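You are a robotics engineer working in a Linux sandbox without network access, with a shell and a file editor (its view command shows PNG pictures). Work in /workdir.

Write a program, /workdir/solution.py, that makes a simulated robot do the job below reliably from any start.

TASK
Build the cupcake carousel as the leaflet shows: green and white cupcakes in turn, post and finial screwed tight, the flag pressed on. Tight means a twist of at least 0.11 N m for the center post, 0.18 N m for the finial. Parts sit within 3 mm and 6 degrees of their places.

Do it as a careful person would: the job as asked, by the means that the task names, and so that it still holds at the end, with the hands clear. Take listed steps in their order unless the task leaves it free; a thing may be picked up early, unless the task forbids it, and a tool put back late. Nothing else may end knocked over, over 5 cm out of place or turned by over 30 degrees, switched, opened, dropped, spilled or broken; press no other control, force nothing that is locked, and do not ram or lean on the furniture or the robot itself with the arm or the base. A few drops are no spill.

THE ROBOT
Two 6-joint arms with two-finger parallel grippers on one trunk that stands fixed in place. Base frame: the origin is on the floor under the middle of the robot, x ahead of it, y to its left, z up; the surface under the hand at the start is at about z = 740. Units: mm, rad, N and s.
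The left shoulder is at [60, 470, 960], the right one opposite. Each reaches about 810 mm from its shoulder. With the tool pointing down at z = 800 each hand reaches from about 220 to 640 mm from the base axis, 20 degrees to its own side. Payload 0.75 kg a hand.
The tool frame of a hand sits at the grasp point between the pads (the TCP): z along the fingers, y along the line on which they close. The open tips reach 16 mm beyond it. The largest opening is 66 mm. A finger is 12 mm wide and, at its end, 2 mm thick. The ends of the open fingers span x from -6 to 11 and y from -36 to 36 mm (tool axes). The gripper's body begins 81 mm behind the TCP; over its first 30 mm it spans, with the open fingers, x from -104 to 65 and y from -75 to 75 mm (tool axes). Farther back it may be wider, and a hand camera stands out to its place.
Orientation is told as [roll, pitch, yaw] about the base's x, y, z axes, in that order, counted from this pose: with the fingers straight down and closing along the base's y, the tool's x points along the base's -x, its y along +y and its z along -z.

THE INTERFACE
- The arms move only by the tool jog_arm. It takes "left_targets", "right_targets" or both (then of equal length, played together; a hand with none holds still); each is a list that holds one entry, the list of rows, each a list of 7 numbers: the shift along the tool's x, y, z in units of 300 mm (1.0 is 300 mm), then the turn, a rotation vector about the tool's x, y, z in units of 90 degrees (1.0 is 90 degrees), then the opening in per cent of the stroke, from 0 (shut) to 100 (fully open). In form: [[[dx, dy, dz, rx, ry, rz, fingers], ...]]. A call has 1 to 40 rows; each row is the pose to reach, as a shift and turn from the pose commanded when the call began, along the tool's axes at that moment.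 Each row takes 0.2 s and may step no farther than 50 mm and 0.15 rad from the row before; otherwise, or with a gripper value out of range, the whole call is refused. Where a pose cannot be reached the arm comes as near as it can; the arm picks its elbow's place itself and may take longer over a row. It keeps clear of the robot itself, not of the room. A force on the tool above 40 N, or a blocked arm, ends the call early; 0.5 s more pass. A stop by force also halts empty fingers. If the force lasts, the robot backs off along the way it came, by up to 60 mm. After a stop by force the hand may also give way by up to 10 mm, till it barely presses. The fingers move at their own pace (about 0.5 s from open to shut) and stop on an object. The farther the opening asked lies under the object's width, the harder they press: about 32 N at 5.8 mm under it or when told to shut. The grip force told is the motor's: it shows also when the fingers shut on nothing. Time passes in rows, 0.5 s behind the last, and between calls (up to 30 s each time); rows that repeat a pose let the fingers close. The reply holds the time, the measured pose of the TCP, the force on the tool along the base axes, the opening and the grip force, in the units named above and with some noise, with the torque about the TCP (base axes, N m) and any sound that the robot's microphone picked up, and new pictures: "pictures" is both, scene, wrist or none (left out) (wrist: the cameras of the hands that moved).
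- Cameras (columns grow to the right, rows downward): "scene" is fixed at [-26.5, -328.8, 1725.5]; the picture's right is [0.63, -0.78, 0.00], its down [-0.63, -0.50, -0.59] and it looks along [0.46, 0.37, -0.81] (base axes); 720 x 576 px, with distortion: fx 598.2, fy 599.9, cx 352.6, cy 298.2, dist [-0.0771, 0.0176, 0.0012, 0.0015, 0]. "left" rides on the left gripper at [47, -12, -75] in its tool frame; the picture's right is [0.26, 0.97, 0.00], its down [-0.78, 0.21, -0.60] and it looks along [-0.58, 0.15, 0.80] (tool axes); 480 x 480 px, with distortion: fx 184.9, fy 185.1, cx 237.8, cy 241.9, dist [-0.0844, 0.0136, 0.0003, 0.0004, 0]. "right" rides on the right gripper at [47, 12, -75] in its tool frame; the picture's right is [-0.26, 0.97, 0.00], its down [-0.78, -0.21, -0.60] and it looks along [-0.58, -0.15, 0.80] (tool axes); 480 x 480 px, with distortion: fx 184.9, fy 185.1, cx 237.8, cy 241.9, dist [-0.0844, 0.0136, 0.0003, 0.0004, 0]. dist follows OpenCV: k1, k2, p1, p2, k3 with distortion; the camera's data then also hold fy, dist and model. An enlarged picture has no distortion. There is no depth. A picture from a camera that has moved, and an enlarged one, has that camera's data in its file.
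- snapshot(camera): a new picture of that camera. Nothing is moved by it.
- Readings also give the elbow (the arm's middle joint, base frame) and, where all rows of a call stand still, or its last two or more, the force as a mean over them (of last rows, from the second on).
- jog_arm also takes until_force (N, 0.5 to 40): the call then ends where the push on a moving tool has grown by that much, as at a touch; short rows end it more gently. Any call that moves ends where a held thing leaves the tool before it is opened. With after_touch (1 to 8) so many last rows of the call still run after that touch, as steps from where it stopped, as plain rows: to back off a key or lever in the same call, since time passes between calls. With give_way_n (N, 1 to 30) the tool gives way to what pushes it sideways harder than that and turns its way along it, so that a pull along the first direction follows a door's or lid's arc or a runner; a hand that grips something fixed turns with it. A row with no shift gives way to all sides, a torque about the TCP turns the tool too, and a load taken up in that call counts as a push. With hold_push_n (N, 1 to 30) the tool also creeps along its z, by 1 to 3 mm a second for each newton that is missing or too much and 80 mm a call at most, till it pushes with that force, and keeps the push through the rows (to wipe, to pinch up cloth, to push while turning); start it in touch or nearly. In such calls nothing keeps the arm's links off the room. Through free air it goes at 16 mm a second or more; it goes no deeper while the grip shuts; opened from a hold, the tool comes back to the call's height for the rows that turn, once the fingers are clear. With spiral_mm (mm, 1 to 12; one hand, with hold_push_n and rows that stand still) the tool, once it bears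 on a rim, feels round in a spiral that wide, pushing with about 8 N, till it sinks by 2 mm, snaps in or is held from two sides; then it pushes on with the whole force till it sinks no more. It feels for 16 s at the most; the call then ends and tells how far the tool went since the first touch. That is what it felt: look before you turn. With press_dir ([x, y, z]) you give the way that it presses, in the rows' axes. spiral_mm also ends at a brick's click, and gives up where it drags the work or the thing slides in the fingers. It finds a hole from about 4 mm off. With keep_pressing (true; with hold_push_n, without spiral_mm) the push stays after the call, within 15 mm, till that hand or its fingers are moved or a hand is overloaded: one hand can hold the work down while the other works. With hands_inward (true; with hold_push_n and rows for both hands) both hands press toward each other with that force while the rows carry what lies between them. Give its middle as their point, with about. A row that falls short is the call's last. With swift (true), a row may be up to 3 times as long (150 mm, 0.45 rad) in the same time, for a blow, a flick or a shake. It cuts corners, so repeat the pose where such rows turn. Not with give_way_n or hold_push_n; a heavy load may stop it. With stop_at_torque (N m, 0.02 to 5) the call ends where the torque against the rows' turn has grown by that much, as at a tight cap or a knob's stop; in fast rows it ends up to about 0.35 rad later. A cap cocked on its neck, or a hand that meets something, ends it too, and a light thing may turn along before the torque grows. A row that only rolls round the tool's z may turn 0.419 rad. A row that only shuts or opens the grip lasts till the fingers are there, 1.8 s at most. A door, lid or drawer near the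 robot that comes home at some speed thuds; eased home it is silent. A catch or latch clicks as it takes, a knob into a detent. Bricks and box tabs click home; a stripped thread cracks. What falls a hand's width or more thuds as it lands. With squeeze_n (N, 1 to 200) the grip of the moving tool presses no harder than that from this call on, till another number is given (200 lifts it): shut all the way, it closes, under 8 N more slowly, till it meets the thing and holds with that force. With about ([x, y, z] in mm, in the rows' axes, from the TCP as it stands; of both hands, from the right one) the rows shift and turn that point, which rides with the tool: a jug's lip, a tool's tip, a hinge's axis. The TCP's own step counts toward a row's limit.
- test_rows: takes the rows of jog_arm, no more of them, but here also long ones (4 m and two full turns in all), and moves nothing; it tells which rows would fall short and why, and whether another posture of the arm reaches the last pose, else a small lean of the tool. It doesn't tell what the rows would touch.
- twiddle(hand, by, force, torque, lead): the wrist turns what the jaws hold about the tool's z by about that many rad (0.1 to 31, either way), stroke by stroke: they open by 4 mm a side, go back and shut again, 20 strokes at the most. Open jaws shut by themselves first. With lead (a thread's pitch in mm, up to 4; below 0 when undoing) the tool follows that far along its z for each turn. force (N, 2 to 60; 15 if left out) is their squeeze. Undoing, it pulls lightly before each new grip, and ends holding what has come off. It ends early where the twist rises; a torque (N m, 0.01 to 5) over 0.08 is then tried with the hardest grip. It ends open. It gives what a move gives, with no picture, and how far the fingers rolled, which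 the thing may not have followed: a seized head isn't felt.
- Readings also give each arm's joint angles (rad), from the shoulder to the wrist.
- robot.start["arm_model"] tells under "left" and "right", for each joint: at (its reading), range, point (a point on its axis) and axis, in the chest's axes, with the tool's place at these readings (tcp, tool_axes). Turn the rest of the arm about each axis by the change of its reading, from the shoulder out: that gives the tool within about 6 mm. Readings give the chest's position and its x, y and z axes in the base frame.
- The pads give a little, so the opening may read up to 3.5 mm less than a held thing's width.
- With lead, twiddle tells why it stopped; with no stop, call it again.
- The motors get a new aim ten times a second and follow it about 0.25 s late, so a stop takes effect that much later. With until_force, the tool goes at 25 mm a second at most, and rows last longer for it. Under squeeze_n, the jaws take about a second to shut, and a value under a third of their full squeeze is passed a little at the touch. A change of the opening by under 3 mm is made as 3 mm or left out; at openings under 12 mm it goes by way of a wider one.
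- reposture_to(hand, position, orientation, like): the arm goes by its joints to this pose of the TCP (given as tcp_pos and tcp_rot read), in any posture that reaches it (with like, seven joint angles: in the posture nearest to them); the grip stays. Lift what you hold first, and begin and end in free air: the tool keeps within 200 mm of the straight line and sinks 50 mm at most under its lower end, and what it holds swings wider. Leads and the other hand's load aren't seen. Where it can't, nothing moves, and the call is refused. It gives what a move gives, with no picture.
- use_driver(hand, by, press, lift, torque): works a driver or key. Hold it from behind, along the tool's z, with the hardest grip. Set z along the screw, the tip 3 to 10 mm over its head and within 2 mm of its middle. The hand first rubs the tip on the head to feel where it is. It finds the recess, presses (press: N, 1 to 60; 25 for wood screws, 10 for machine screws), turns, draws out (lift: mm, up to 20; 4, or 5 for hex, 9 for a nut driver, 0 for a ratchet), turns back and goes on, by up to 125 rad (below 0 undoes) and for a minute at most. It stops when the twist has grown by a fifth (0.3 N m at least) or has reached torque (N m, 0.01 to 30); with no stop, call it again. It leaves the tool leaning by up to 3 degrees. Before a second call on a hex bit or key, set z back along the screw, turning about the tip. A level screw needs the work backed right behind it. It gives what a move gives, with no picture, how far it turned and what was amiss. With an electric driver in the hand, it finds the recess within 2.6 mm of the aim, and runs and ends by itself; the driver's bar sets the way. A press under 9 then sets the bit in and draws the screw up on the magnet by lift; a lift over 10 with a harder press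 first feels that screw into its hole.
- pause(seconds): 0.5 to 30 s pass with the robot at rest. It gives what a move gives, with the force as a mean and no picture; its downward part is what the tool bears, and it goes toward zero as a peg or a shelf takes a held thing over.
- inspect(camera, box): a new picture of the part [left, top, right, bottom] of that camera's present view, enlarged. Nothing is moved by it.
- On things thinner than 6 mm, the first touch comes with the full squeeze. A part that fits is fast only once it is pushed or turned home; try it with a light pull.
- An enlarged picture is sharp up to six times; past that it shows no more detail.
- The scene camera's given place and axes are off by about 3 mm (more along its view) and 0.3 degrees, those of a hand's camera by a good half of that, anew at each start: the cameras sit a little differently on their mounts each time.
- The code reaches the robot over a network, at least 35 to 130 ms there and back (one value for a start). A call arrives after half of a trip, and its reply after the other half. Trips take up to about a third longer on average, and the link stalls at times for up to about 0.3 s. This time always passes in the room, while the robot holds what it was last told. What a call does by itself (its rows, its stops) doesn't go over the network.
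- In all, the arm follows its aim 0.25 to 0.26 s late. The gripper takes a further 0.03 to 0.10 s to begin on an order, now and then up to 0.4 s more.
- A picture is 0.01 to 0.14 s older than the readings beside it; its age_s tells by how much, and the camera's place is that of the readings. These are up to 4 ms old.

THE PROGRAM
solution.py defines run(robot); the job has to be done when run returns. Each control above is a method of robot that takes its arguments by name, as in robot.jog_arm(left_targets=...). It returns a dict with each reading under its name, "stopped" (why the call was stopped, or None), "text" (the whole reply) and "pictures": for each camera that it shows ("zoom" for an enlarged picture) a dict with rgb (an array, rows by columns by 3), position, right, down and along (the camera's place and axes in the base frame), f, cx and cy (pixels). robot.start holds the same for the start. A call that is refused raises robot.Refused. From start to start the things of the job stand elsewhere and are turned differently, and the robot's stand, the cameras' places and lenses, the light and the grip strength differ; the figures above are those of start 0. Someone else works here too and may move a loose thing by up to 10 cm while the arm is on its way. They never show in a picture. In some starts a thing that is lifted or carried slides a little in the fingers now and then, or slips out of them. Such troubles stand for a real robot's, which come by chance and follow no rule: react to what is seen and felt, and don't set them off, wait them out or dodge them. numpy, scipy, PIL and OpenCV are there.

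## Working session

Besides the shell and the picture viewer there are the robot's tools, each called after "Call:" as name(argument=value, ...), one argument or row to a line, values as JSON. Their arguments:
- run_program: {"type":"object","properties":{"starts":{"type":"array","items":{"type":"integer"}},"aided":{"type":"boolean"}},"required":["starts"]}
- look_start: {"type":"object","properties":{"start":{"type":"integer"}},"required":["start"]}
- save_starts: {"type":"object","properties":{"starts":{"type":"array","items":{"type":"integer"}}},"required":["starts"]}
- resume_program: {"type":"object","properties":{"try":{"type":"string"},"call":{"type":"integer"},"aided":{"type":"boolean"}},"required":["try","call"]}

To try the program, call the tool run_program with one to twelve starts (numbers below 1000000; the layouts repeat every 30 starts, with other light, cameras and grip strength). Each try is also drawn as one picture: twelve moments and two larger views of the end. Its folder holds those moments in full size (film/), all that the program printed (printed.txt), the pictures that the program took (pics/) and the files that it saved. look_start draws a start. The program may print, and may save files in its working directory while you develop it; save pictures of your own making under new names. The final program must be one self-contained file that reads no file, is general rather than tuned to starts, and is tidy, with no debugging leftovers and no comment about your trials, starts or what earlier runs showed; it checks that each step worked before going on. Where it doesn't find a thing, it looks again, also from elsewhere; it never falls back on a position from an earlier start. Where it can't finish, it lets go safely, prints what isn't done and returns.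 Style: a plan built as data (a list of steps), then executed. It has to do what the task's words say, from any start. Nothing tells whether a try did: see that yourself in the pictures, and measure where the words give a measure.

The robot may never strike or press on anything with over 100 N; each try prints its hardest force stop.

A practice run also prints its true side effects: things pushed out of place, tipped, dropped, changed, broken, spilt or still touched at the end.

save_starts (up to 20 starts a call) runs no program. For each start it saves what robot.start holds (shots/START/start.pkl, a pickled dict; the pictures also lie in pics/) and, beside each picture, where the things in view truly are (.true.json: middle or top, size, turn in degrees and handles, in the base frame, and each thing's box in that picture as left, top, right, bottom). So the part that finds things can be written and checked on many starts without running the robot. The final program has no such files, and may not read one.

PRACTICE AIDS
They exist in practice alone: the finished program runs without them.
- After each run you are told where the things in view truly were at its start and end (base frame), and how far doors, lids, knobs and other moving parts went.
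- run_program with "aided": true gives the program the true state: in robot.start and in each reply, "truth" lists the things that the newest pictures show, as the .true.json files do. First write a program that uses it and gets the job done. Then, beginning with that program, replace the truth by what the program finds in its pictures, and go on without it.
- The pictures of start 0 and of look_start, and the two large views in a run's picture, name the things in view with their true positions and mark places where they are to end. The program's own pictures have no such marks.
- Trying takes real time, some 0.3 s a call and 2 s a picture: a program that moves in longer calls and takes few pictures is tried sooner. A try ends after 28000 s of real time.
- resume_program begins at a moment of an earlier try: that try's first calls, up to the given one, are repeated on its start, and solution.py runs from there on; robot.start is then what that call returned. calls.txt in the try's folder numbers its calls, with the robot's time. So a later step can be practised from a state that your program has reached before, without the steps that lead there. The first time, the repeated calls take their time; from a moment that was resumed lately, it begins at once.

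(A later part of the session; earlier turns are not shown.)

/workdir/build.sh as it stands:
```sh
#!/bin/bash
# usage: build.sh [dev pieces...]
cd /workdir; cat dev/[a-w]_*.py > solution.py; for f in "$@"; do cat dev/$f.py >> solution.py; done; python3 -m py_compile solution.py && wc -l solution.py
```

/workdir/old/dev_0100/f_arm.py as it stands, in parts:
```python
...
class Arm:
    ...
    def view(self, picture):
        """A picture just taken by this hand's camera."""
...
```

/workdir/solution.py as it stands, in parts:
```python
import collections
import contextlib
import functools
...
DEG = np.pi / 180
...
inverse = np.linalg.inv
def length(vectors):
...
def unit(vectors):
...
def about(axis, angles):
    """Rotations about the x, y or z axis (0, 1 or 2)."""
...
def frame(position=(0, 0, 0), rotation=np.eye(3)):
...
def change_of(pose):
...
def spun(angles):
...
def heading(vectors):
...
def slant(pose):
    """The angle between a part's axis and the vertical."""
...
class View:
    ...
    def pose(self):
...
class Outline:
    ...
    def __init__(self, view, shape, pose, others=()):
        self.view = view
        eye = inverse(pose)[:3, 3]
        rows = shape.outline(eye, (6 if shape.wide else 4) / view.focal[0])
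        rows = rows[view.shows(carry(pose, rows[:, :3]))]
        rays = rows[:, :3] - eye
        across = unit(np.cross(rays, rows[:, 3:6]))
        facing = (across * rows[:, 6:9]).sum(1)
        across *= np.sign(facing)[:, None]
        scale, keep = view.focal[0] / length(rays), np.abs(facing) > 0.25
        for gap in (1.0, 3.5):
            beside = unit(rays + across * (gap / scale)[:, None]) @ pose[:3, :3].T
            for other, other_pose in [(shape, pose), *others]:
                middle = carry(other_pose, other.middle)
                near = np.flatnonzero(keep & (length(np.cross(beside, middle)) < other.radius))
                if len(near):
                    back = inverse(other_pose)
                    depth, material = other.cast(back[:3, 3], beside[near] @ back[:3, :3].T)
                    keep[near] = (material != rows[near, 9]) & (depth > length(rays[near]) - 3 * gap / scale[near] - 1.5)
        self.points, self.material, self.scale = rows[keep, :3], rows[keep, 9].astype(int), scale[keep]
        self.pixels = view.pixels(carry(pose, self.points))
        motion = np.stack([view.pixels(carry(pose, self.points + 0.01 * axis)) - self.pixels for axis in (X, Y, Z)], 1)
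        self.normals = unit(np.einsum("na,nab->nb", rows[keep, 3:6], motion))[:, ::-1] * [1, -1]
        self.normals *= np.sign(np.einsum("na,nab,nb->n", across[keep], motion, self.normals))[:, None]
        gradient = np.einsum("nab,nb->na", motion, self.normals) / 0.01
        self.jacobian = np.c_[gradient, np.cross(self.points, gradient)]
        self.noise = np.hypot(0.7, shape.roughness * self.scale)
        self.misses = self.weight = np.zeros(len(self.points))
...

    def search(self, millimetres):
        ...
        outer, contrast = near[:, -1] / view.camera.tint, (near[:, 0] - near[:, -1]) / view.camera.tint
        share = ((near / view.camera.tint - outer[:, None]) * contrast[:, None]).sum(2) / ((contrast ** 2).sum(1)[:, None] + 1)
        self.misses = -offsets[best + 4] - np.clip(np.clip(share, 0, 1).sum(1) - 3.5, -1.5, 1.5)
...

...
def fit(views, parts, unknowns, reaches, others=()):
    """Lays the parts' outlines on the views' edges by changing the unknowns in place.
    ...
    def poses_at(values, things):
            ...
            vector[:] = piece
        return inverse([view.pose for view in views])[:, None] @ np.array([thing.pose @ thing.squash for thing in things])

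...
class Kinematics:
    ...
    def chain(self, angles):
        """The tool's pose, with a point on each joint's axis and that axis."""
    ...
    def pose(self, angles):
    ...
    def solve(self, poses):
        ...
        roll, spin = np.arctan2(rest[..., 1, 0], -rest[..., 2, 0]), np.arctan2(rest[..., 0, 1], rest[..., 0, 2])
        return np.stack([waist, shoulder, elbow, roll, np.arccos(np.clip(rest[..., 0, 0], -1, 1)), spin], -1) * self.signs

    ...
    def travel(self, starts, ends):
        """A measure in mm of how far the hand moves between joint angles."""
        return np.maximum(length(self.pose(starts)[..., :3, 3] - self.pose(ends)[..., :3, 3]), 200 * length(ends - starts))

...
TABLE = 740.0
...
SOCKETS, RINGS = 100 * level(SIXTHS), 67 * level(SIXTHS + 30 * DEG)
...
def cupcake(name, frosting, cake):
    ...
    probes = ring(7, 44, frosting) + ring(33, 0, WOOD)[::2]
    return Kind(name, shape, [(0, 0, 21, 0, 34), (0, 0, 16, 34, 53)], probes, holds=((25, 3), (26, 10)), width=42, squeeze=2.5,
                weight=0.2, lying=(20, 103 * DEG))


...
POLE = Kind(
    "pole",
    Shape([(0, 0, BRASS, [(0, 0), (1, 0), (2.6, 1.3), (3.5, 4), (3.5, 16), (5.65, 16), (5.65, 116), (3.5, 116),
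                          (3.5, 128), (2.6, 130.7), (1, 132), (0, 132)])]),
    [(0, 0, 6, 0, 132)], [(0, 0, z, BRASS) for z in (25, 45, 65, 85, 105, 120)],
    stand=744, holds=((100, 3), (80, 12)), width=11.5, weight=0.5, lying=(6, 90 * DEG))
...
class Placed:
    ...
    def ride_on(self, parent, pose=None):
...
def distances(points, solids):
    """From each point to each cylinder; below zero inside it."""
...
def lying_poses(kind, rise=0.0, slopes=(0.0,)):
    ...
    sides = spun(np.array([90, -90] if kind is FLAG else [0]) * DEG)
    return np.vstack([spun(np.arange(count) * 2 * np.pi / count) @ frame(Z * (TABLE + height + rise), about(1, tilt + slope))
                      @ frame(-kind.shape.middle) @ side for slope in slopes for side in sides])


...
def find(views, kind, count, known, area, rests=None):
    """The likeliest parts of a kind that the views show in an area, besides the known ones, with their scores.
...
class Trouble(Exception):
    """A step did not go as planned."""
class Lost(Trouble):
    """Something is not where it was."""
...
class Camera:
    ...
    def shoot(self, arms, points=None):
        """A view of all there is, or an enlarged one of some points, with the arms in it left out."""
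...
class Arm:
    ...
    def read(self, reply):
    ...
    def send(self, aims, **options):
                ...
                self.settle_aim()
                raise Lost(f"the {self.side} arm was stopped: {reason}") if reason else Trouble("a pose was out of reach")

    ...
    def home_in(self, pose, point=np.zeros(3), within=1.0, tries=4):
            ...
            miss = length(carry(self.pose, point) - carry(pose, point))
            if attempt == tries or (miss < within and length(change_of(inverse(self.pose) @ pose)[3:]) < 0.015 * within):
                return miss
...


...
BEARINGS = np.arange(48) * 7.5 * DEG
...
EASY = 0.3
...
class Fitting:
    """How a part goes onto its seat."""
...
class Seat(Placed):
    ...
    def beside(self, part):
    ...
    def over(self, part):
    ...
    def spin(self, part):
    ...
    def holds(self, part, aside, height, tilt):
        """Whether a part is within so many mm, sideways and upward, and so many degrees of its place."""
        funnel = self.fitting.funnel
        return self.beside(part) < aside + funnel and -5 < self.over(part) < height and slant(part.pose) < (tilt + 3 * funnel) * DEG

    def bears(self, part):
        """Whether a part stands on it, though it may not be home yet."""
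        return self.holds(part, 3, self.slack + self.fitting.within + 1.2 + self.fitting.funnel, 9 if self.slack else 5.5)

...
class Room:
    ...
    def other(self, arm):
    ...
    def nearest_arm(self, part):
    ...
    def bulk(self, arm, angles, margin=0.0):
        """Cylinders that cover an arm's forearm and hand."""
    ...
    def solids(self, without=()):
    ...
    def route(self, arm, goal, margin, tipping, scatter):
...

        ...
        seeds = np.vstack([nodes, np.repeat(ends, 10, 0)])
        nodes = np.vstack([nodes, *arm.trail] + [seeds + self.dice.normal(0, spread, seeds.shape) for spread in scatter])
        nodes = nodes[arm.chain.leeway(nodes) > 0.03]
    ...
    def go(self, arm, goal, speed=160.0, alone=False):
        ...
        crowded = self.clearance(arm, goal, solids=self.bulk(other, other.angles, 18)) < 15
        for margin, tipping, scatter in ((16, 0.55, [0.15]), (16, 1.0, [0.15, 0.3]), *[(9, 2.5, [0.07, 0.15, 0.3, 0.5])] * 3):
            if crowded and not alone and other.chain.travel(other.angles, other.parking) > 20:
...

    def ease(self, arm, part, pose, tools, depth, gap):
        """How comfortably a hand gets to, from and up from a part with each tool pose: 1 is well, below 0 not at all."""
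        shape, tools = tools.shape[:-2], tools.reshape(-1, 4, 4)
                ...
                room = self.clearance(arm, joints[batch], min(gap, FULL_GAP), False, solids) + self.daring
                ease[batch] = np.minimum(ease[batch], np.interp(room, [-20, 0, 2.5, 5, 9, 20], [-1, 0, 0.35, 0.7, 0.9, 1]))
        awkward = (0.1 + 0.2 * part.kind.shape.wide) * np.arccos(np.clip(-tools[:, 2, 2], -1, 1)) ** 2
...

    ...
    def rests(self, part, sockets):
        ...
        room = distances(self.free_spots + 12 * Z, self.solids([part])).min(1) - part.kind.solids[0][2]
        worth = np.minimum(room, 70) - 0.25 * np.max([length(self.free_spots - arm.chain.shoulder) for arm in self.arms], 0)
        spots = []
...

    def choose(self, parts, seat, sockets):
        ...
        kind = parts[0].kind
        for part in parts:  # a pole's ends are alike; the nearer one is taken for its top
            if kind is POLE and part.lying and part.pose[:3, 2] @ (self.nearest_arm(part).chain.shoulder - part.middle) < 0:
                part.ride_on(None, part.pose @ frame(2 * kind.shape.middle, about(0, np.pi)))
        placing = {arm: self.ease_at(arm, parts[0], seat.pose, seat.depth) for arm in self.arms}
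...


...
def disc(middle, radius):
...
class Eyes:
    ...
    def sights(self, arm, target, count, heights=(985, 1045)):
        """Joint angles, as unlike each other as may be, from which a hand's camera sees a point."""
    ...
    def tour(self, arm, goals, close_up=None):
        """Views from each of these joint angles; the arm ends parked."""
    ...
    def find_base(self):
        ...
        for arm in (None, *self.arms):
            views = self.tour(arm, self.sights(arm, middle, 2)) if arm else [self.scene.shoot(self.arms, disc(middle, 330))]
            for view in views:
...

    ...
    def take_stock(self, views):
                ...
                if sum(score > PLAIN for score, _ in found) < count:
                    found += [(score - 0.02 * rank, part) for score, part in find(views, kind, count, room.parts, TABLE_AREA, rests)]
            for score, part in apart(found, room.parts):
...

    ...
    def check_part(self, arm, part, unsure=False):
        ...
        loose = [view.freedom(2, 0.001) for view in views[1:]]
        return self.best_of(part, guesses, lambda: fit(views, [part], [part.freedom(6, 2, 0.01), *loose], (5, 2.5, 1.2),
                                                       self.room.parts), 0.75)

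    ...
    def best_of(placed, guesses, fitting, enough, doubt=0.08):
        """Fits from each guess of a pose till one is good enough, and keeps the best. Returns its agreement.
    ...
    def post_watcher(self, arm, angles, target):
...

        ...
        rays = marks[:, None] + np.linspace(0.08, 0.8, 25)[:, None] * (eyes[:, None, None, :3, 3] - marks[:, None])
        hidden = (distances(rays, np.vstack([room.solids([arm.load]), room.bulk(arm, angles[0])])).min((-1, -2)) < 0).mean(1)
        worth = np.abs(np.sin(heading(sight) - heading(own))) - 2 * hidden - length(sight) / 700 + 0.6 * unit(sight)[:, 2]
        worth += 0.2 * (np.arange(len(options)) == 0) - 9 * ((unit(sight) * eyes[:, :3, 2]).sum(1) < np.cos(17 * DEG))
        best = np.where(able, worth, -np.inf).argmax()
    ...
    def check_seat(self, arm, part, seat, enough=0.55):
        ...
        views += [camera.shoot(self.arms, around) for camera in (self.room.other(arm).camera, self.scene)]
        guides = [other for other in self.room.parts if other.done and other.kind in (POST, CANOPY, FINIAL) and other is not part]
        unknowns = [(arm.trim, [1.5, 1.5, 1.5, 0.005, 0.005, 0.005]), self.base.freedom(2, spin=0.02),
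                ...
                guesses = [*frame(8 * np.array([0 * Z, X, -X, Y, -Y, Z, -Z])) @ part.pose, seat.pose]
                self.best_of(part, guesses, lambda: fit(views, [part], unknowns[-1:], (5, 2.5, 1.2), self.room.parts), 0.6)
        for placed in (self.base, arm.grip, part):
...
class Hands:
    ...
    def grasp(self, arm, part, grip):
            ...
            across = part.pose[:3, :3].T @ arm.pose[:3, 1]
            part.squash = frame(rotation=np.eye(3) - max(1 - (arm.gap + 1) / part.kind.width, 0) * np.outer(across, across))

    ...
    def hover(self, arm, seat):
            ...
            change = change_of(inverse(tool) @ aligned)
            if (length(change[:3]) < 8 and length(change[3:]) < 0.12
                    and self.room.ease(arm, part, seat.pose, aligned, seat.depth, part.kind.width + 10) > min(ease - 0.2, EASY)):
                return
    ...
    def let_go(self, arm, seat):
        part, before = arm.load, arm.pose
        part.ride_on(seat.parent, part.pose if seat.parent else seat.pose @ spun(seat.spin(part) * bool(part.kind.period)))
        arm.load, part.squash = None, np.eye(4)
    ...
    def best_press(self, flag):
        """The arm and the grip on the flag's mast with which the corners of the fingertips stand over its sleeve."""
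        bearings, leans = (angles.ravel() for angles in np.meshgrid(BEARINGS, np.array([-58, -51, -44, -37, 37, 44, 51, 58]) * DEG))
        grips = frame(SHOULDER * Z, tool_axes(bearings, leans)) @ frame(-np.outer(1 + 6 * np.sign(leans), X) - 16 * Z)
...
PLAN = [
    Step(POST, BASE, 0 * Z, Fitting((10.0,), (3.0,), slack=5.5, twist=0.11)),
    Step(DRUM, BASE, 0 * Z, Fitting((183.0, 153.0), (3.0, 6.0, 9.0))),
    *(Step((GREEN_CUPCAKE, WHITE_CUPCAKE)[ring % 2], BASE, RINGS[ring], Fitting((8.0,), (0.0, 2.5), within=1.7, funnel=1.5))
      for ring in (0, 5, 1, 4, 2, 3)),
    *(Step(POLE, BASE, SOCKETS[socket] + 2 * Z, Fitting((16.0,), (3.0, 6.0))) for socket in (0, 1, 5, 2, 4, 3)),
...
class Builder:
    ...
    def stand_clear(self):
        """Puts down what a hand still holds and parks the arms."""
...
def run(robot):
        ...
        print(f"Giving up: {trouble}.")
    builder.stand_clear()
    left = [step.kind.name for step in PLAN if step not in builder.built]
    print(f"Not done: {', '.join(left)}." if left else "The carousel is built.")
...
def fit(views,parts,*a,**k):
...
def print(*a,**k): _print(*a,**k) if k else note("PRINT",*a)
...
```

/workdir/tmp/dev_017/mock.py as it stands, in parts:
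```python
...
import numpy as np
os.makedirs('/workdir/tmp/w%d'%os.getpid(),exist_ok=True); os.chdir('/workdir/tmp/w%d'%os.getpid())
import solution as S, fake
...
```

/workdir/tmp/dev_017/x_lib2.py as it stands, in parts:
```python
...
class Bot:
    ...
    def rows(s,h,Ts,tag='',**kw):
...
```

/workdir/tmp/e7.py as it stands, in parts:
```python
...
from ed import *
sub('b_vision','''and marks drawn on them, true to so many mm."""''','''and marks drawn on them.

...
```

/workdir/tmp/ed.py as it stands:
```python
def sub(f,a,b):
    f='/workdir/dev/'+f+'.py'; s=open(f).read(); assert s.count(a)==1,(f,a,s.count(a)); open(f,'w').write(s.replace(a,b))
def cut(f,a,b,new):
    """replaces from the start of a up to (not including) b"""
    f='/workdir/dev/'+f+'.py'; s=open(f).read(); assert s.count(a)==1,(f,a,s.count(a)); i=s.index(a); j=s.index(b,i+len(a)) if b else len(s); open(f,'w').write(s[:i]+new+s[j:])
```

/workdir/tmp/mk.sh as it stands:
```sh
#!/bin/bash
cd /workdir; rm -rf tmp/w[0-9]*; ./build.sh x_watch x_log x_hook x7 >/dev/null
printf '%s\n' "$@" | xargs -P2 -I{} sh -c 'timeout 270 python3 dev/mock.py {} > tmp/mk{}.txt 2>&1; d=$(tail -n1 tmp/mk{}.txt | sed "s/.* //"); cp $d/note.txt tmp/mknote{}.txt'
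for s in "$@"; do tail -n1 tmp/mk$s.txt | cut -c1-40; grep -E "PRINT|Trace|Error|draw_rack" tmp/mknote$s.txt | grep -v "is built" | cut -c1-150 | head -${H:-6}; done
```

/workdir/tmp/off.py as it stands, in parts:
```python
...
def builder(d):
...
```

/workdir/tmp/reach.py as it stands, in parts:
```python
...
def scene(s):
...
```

```bash
cd /workdir; ./build.sh; cp solution.py tmp/before.py; cat > tmp/e12.py <<'E'
import sys; sys.path.insert(0,'/workdir/tmp')
from ed import *
def wrap(f,head,tail,indent,pre='',post=''):
    sub(f,head+' '+tail,head+'\n'+' '*indent+tail)
sub('b_vision','''keep[near] = (material != rows[near, 9]) & (depth > length(rays[near]) - 3 * gap / scale[near] - 1.5)''',
 '''keep[near] = ((material != rows[near, 9])
                                  & (depth > length(rays[near]) - 3 * gap / scale[near] - 1.5))''')
sub('b_vision','''share = ((near / view.camera.tint - outer[:, None]) * contrast[:, None]).sum(2) / ((contrast ** 2).sum(1)[:, None] + 1)''',
 '''share = (((near / view.camera.tint - outer[:, None]) * contrast[:, None]).sum(2)
                 / ((contrast ** 2).sum(1)[:, None] + 1))''')
sub('b_vision','''return inverse([view.pose for view in views])[:, None] @ np.array([thing.pose @ thing.squash for thing in things])''',
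 '''return (inverse([view.pose for view in views])[:, None]
                @ np.array([thing.pose @ thing.squash for thing in things]))''')
sub('c_kin','''        return np.stack([waist, shoulder, elbow, roll, np.arccos(np.clip(rest[..., 0, 0], -1, 1)), spin], -1) * self.signs''',
 '''        pitch = np.arccos(np.clip(rest[..., 0, 0], -1, 1))
        return np.stack([waist, shoulder, elbow, roll, pitch, spin], -1) * self.signs''')
wrap('c_kin','self.pose(ends)[..., :3, 3]),','200 * length(ends - starts))',26)
sub('d_parts','''holds=((25, 3), (26, 10)), width=42, squeeze=2.5,
                weight=0.2,''','''holds=((25, 3), (26, 10)),
                width=42, squeeze=2.5, weight=0.2,''')
sub('e_find','''    return np.vstack([spun(np.arange(count) * 2 * np.pi / count) @ frame(Z * (TABLE + height + rise), about(1, tilt + slope))
                      @ frame(-kind.shape.middle) @ side for slope in slopes for side in sides])''',
'''    headings = spun(np.arange(count) * 2 * np.pi / count)
    return np.vstack([headings @ frame(Z * (TABLE + height + rise), about(1, tilt + slope))
                      @ frame(-kind.shape.middle) @ side for slope in slopes for side in sides])''')
sub('f_arm','''                raise Lost(f"the {self.side} arm was stopped: {reason}") if reason else Trouble("a pose was out of reach")''',
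'''                raise Lost(f"the {self.side} arm was stopped: {reason}") if reason else Trouble("a pose is too far")''')
sub('f_arm','''            if attempt == tries or (miss < within and length(change_of(inverse(self.pose) @ pose)[3:]) < 0.015 * within):''',
'''            askew = length(change_of(inverse(self.pose) @ pose)[3:])
            if attempt == tries or (miss < within and askew < 0.015 * within):''')
sub('g_plan','''        return self.beside(part) < aside + funnel and -5 < self.over(part) < height and slant(part.pose) < (tilt + 3 * funnel) * DEG''',
'''        return (self.beside(part) < aside + funnel and -5 < self.over(part) < height
                and slant(part.pose) < (tilt + 3 * funnel) * DEG)''')
sub('g_plan','''        return self.holds(part, 3, self.slack + self.fitting.within + 1.2 + self.fitting.funnel, 9 if self.slack else 5.5)''',
'''        height = self.slack + self.fitting.within + 1.2 + self.fitting.funnel
        return self.holds(part, 3, height, 9 if self.slack else 5.5)''')
wrap('g_plan','np.vstack([nodes, *arm.trail]','+ [seeds + self.dice',26)
wrap('g_plan','(16, 1.0, [0.15, 0.3]),','*[(9, 2.5,',41)
sub('g_plan','''"""How comfortably a hand gets to, from and up from a part with each tool pose: 1 is well, below 0 not at all."""''',
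'''"""How well a hand gets to, from and up from a part with each tool pose: 1 is easily, below 0 not at all."""''')
wrap('g_plan','np.minimum(ease[batch],','np.interp(room,',41)
sub('g_plan','''        worth = np.minimum(room, 70) - 0.25 * np.max([length(self.free_spots - arm.chain.shoulder) for arm in self.arms], 0)''',
'''        reach = np.max([length(self.free_spots - arm.chain.shoulder) for arm in self.arms], 0)
        worth = np.minimum(room, 70) - 0.25 * reach''')
sub('g_plan','''        for part in parts:  # a pole's ends are alike; the nearer one is taken for its top
            if kind is POLE and part.lying and part.pose[:3, 2] @ (self.nearest_arm(part).chain.shoulder - part.middle) < 0:
''','''        for part in parts if kind is POLE else ():  # a pole's ends are alike; if it lies, the nearer one is its top
            if part.lying and part.pose[:3, 2] @ (self.nearest_arm(part).chain.shoulder - part.middle) < 0:
''')
sub('h_eyes','''            views = self.tour(arm, self.sights(arm, middle, 2)) if arm else [self.scene.shoot(self.arms, disc(middle, 330))]''',
'''            views = (self.tour(arm, self.sights(arm, middle, 2)) if arm
                     else [self.scene.shoot(self.arms, disc(middle, 330))])''')
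wrap('h_eyes','[(score - 0.02 * rank, part)','for score, part in find(',30)
sub('h_eyes','''        hidden = (distances(rays, np.vstack([room.solids([arm.load]), room.bulk(arm, angles[0])])).min((-1, -2)) < 0).mean(1)
        worth = np.abs(np.sin(heading(sight) - heading(own))) - 2 * hidden - length(sight) / 700 + 0.6 * unit(sight)[:, 2]
''','''        screens = np.vstack([room.solids([arm.load]), room.bulk(arm, angles[0])])
        hidden = (distances(rays, screens).min((-1, -2)) < 0).mean(1)
        crosswise = np.abs(np.sin(heading(sight) - heading(own)))
        worth = crosswise - 2 * hidden - length(sight) / 700 + 0.6 * unit(sight)[:, 2]
''')
wrap('h_eyes','guides = [other for other in self.room.parts','if other.done and',18)
sub('h_eyes','''self.best_of(part, guesses, lambda: fit(views, [part], unknowns[-1:], (5, 2.5, 1.2), self.room.parts), 0.6)''',
'''self.best_of(part, guesses,
                             lambda: fit(views, [part], unknowns[-1:], (5, 2.5, 1.2), self.room.parts), 0.6)''')
sub('i_hands','''            part.squash = frame(rotation=np.eye(3) - max(1 - (arm.gap + 1) / part.kind.width, 0) * np.outer(across, across))''',
'''            strain = max(1 - (arm.gap + 1) / part.kind.width, 0)
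            part.squash = frame(rotation=np.eye(3) - strain * np.outer(across, across))''')
sub('i_hands','''            if (length(change[:3]) < 8 and length(change[3:]) < 0.12
                    and self.room.ease(arm, part, seat.pose, aligned, seat.depth, part.kind.width + 10) > min(ease - 0.2, EASY)):''',
'''            ease_now = self.room.ease(arm, part, seat.pose, aligned, seat.depth, part.kind.width + 10)
            if length(change[:3]) < 8 and length(change[3:]) < 0.12 and ease_now > min(ease - 0.2, EASY):''')
sub('i_hands','''        part.ride_on(seat.parent, part.pose if seat.parent else seat.pose @ spun(seat.spin(part) * bool(part.kind.period)))''',
'''        resting = part.pose if seat.parent else seat.pose @ spun(seat.spin(part) * bool(part.kind.period))
        part.ride_on(seat.parent, resting)''')
sub('i_hands','''        bearings, leans = (angles.ravel() for angles in np.meshgrid(BEARINGS, np.array([-58, -51, -44, -37, 37, 44, 51, 58]) * DEG))''',
'''        leans = np.array([-58, -51, -44, -37, 37, 44, 51, 58]) * DEG
        bearings, leans = (angles.ravel() for angles in np.meshgrid(BEARINGS, leans))''')
sub('j_job','''BASE, RINGS[ring], Fitting((8.0,), (0.0, 2.5), within=1.7, funnel=1.5))
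      for ring''','''BASE, RINGS[ring],
           Fitting((8.0,), (0.0, 2.5), within=1.7, funnel=1.5)) for ring''')
sub('j_job','''    builder.stand_clear()
''','''    with contextlib.suppress(robot.Refused):
        builder.stand_clear()
''')
sub('a_geom','''import collections
''','''"""Builds the cupcake carousel: post, drum, six cupcakes, six poles, canopy, finial and flag, in the leaflet's order.

PLAN, near the end, lists the steps; Builder carries them out. Each part has a model whose outline is fitted to the
pictures. Many views of the base first give the errors of the arms and cameras. A part is then taken with a grip
that suits both its resting place and its seat, measured in the fingers against the carousel, lowered, and looked at
again. The post and the finial are turned till they resist; the flag is pressed till it snaps on. After a step that
fails, the table is searched anew and the step is tried again.
"""
import collections
''')
E
python3 tmp/e12.py; ./build.sh; grep -n '.\{121,\}' solution.py | cut -c1-150; python3 - <<'E'
import ast,difflib
a,b=(ast.unparse(ast.parse(open(f).read())).split('\n') for f in('/workdir/tmp/before.py','/workdir/solution.py'))
print('\n'.join(l[:170] for l in difflib.unified_diff(a,b,n=0,lineterm='') if not l.startswith('@@')))
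E
H=4 tmp/mk.sh 3 5 | tail; ./build.sh
```

```text
2060 solution.py
2091 solution.py
--- 
+++ 
+"""Builds the cupcake carousel: post, drum, six cupcakes, six poles, canopy, finial and flag, in the leaflet's order.
+
+PLAN, near the end, lists the steps; Builder carries them out. Each part has a model whose outline is fitted to the
+pictures. Many views of the base first give the errors of the arms and cameras. A part is then taken with a grip
+that suits both its resting place and its seat, measured in the fingers against the carousel, lowered, and looked at
+again. The post and the finial are turned till they resist; the flag is pressed till it snaps on. After a step that
+fails, the table is searched anew and the step is tried again.
+"""
-        return np.stack([waist, shoulder, elbow, roll, np.arccos(np.clip(rest[..., 0, 0], -1, 1)), spin], -1) * self.signs
+        pitch = np.arccos(np.clip(rest[..., 0, 0], -1, 1))
+        return np.stack([waist, shoulder, elbow, roll, pitch, spin], -1) * self.signs
-    return np.vstack([spun(np.arange(count) * 2 * np.pi / count) @ frame(Z * (TABLE + height + rise), about(1, tilt + slope)) @ frame(-kind.shape.middle) @ side for slop
+    headings = spun(np.arange(count) * 2 * np.pi / count)
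+    return np.vstack([headings @ frame(Z * (TABLE + height + rise), about(1, tilt + slope)) @ frame(-kind.shape.middle) @ side for slope in slopes for side in sides])
-                raise Lost(f'the {self.side} arm was stopped: {reason}') if reason else Trouble('a pose was out of reach')
+                raise Lost(f'the {self.side} arm was stopped: {reason}') if reason else Trouble('a pose is too far')
-            if attempt == tries or (miss < within and length(change_of(inverse(self.pose) @ pose)[3:]) < 0.015 * within):
+            askew = length(change_of(inverse(self.pose) @ pose)[3:])
+            if attempt == tries or (miss < within and askew < 0.015 * within):
-        return self.holds(part, 3, self.slack + self.fitting.within + 1.2 + self.fitting.funnel, 9 if self.slack else 5.5)
+        height = self.slack + self.fitting.within + 1.2 + self.fitting.funnel
+        return self.holds(part, 3, height, 9 if self.slack else 5.5)
-        """How comfortably a hand gets to, from and up from a part with each tool pose: 1 is well, below 0 not at all."""
+        """How well a hand gets to, from and up from a part with each tool pose: 1 is easily, below 0 not at all."""
-        worth = np.minimum(room, 70) - 0.25 * np.max([length(self.free_spots - arm.chain.shoulder) for arm in self.arms], 0)
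+        reach = np.max([length(self.free_spots - arm.chain.shoulder) for arm in self.arms], 0)
+        worth = np.minimum(room, 70) - 0.25 * reach
-        for part in parts:
-            if kind is POLE and part.lying and (part.pose[:3, 2] @ (self.nearest_arm(part).chain.shoulder - part.middle) < 0):
+        for part in parts if kind is POLE else ():
+            if part.lying and part.pose[:3, 2] @ (self.nearest_arm(part).chain.shoulder - part.middle) < 0:
-        hidden = (distances(rays, np.vstack([room.solids([arm.load]), room.bulk(arm, angles[0])])).min((-1, -2)) < 0).mean(1)
-        worth = np.abs(np.sin(heading(sight) - heading(own))) - 2 * hidden - length(sight) / 700 + 0.6 * unit(sight)[:, 2]
+        screens = np.vstack([room.solids([arm.load]), room.bulk(arm, angles[0])])
+        hidden = (distances(rays, screens).min((-1, -2)) < 0).mean(1)
+        crosswise = np.abs(np.sin(heading(sight) - heading(own)))
+        worth = crosswise - 2 * hidden - length(sight) / 700 + 0.6 * unit(sight)[:, 2]
-            part.squash = frame(rotation=np.eye(3) - max(1 - (arm.gap + 1) / part.kind.width, 0) * np.outer(across, across))
+            strain = max(1 - (arm.gap + 1) / part.kind.width, 0)
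+            part.squash = frame(rotation=np.eye(3) - strain * np.outer(across, across))
-            if length(change[:3]) < 8 and length(change[3:]) < 0.12 and (self.room.ease(arm, part, seat.pose, aligned, seat.depth, part.kind.width + 10) > min(ease - 0.2
+            ease_now = self.room.ease(arm, part, seat.pose, aligned, seat.depth, part.kind.width + 10)
+            if length(change[:3]) < 8 and length(change[3:]) < 0.12 and (ease_now > min(ease - 0.2, EASY)):
-        part.ride_on(seat.parent, part.pose if seat.parent else seat.pose @ spun(seat.spin(part) * bool(part.kind.period)))
+        resting = part.pose if seat.parent else seat.pose @ spun(seat.spin(part) * bool(part.kind.period))
+        part.ride_on(seat.parent, resting)
-        bearings, leans = (angles.ravel() for angles in np.meshgrid(BEARINGS, np.array([-58, -51, -44, -37, 37, 44, 51, 58]) * DEG))
+        leans = np.array([-58, -51, -44, -37, 37, 44, 51, 58]) * DEG
+        bearings, leans = (angles.ravel() for angles in np.meshgrid(BEARINGS, leans))
-    builder.stand_clear()
+    with contextlib.suppress(robot.Refused):
+        builder.stand_clear()
3 cpu 38 sim 1300 calls 675 /workdir/tmp
5 cpu 39 sim 1238 calls 644 /workdir/tmp
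[334 625s r17 c17] PRINT Trying again: no hand can bring a white cupcake to its place.
[334 625s r17 c17] >> draw_rack white cupcake
[342 643s r17 c18] draw_rack white cupcake -> True 
2091 solution.py
```

```bash
cd /workdir; mkdir -p tmp/dev_018; cp dev/*.py tmp/dev_018/; cp solution.py tmp/solution_018.py; grep -nE "open\(|truth|note\(|watchdog|pickle|imwrite" solution.py | head; md5sum solution.py; tail -15 solution.py
```

```text
79e81168f9f78a9dbd6d3cf77c297471  solution.py
                self.room.go(arm, arm.parking)


def run(robot):
    builder = Builder(robot)
    try:
        builder.prepare()
        for step in PLAN:
            builder.carry_out(step)
    except (Trouble, robot.Refused) as trouble:
        print(f"Giving up: {trouble}.")
    with contextlib.suppress(robot.Refused):
        builder.stand_clear()
    left = [step.kind.name for step in PLAN if step not in builder.built]
    print(f"Not done: {', '.join(left)}." if left else "The carousel is built.")
```

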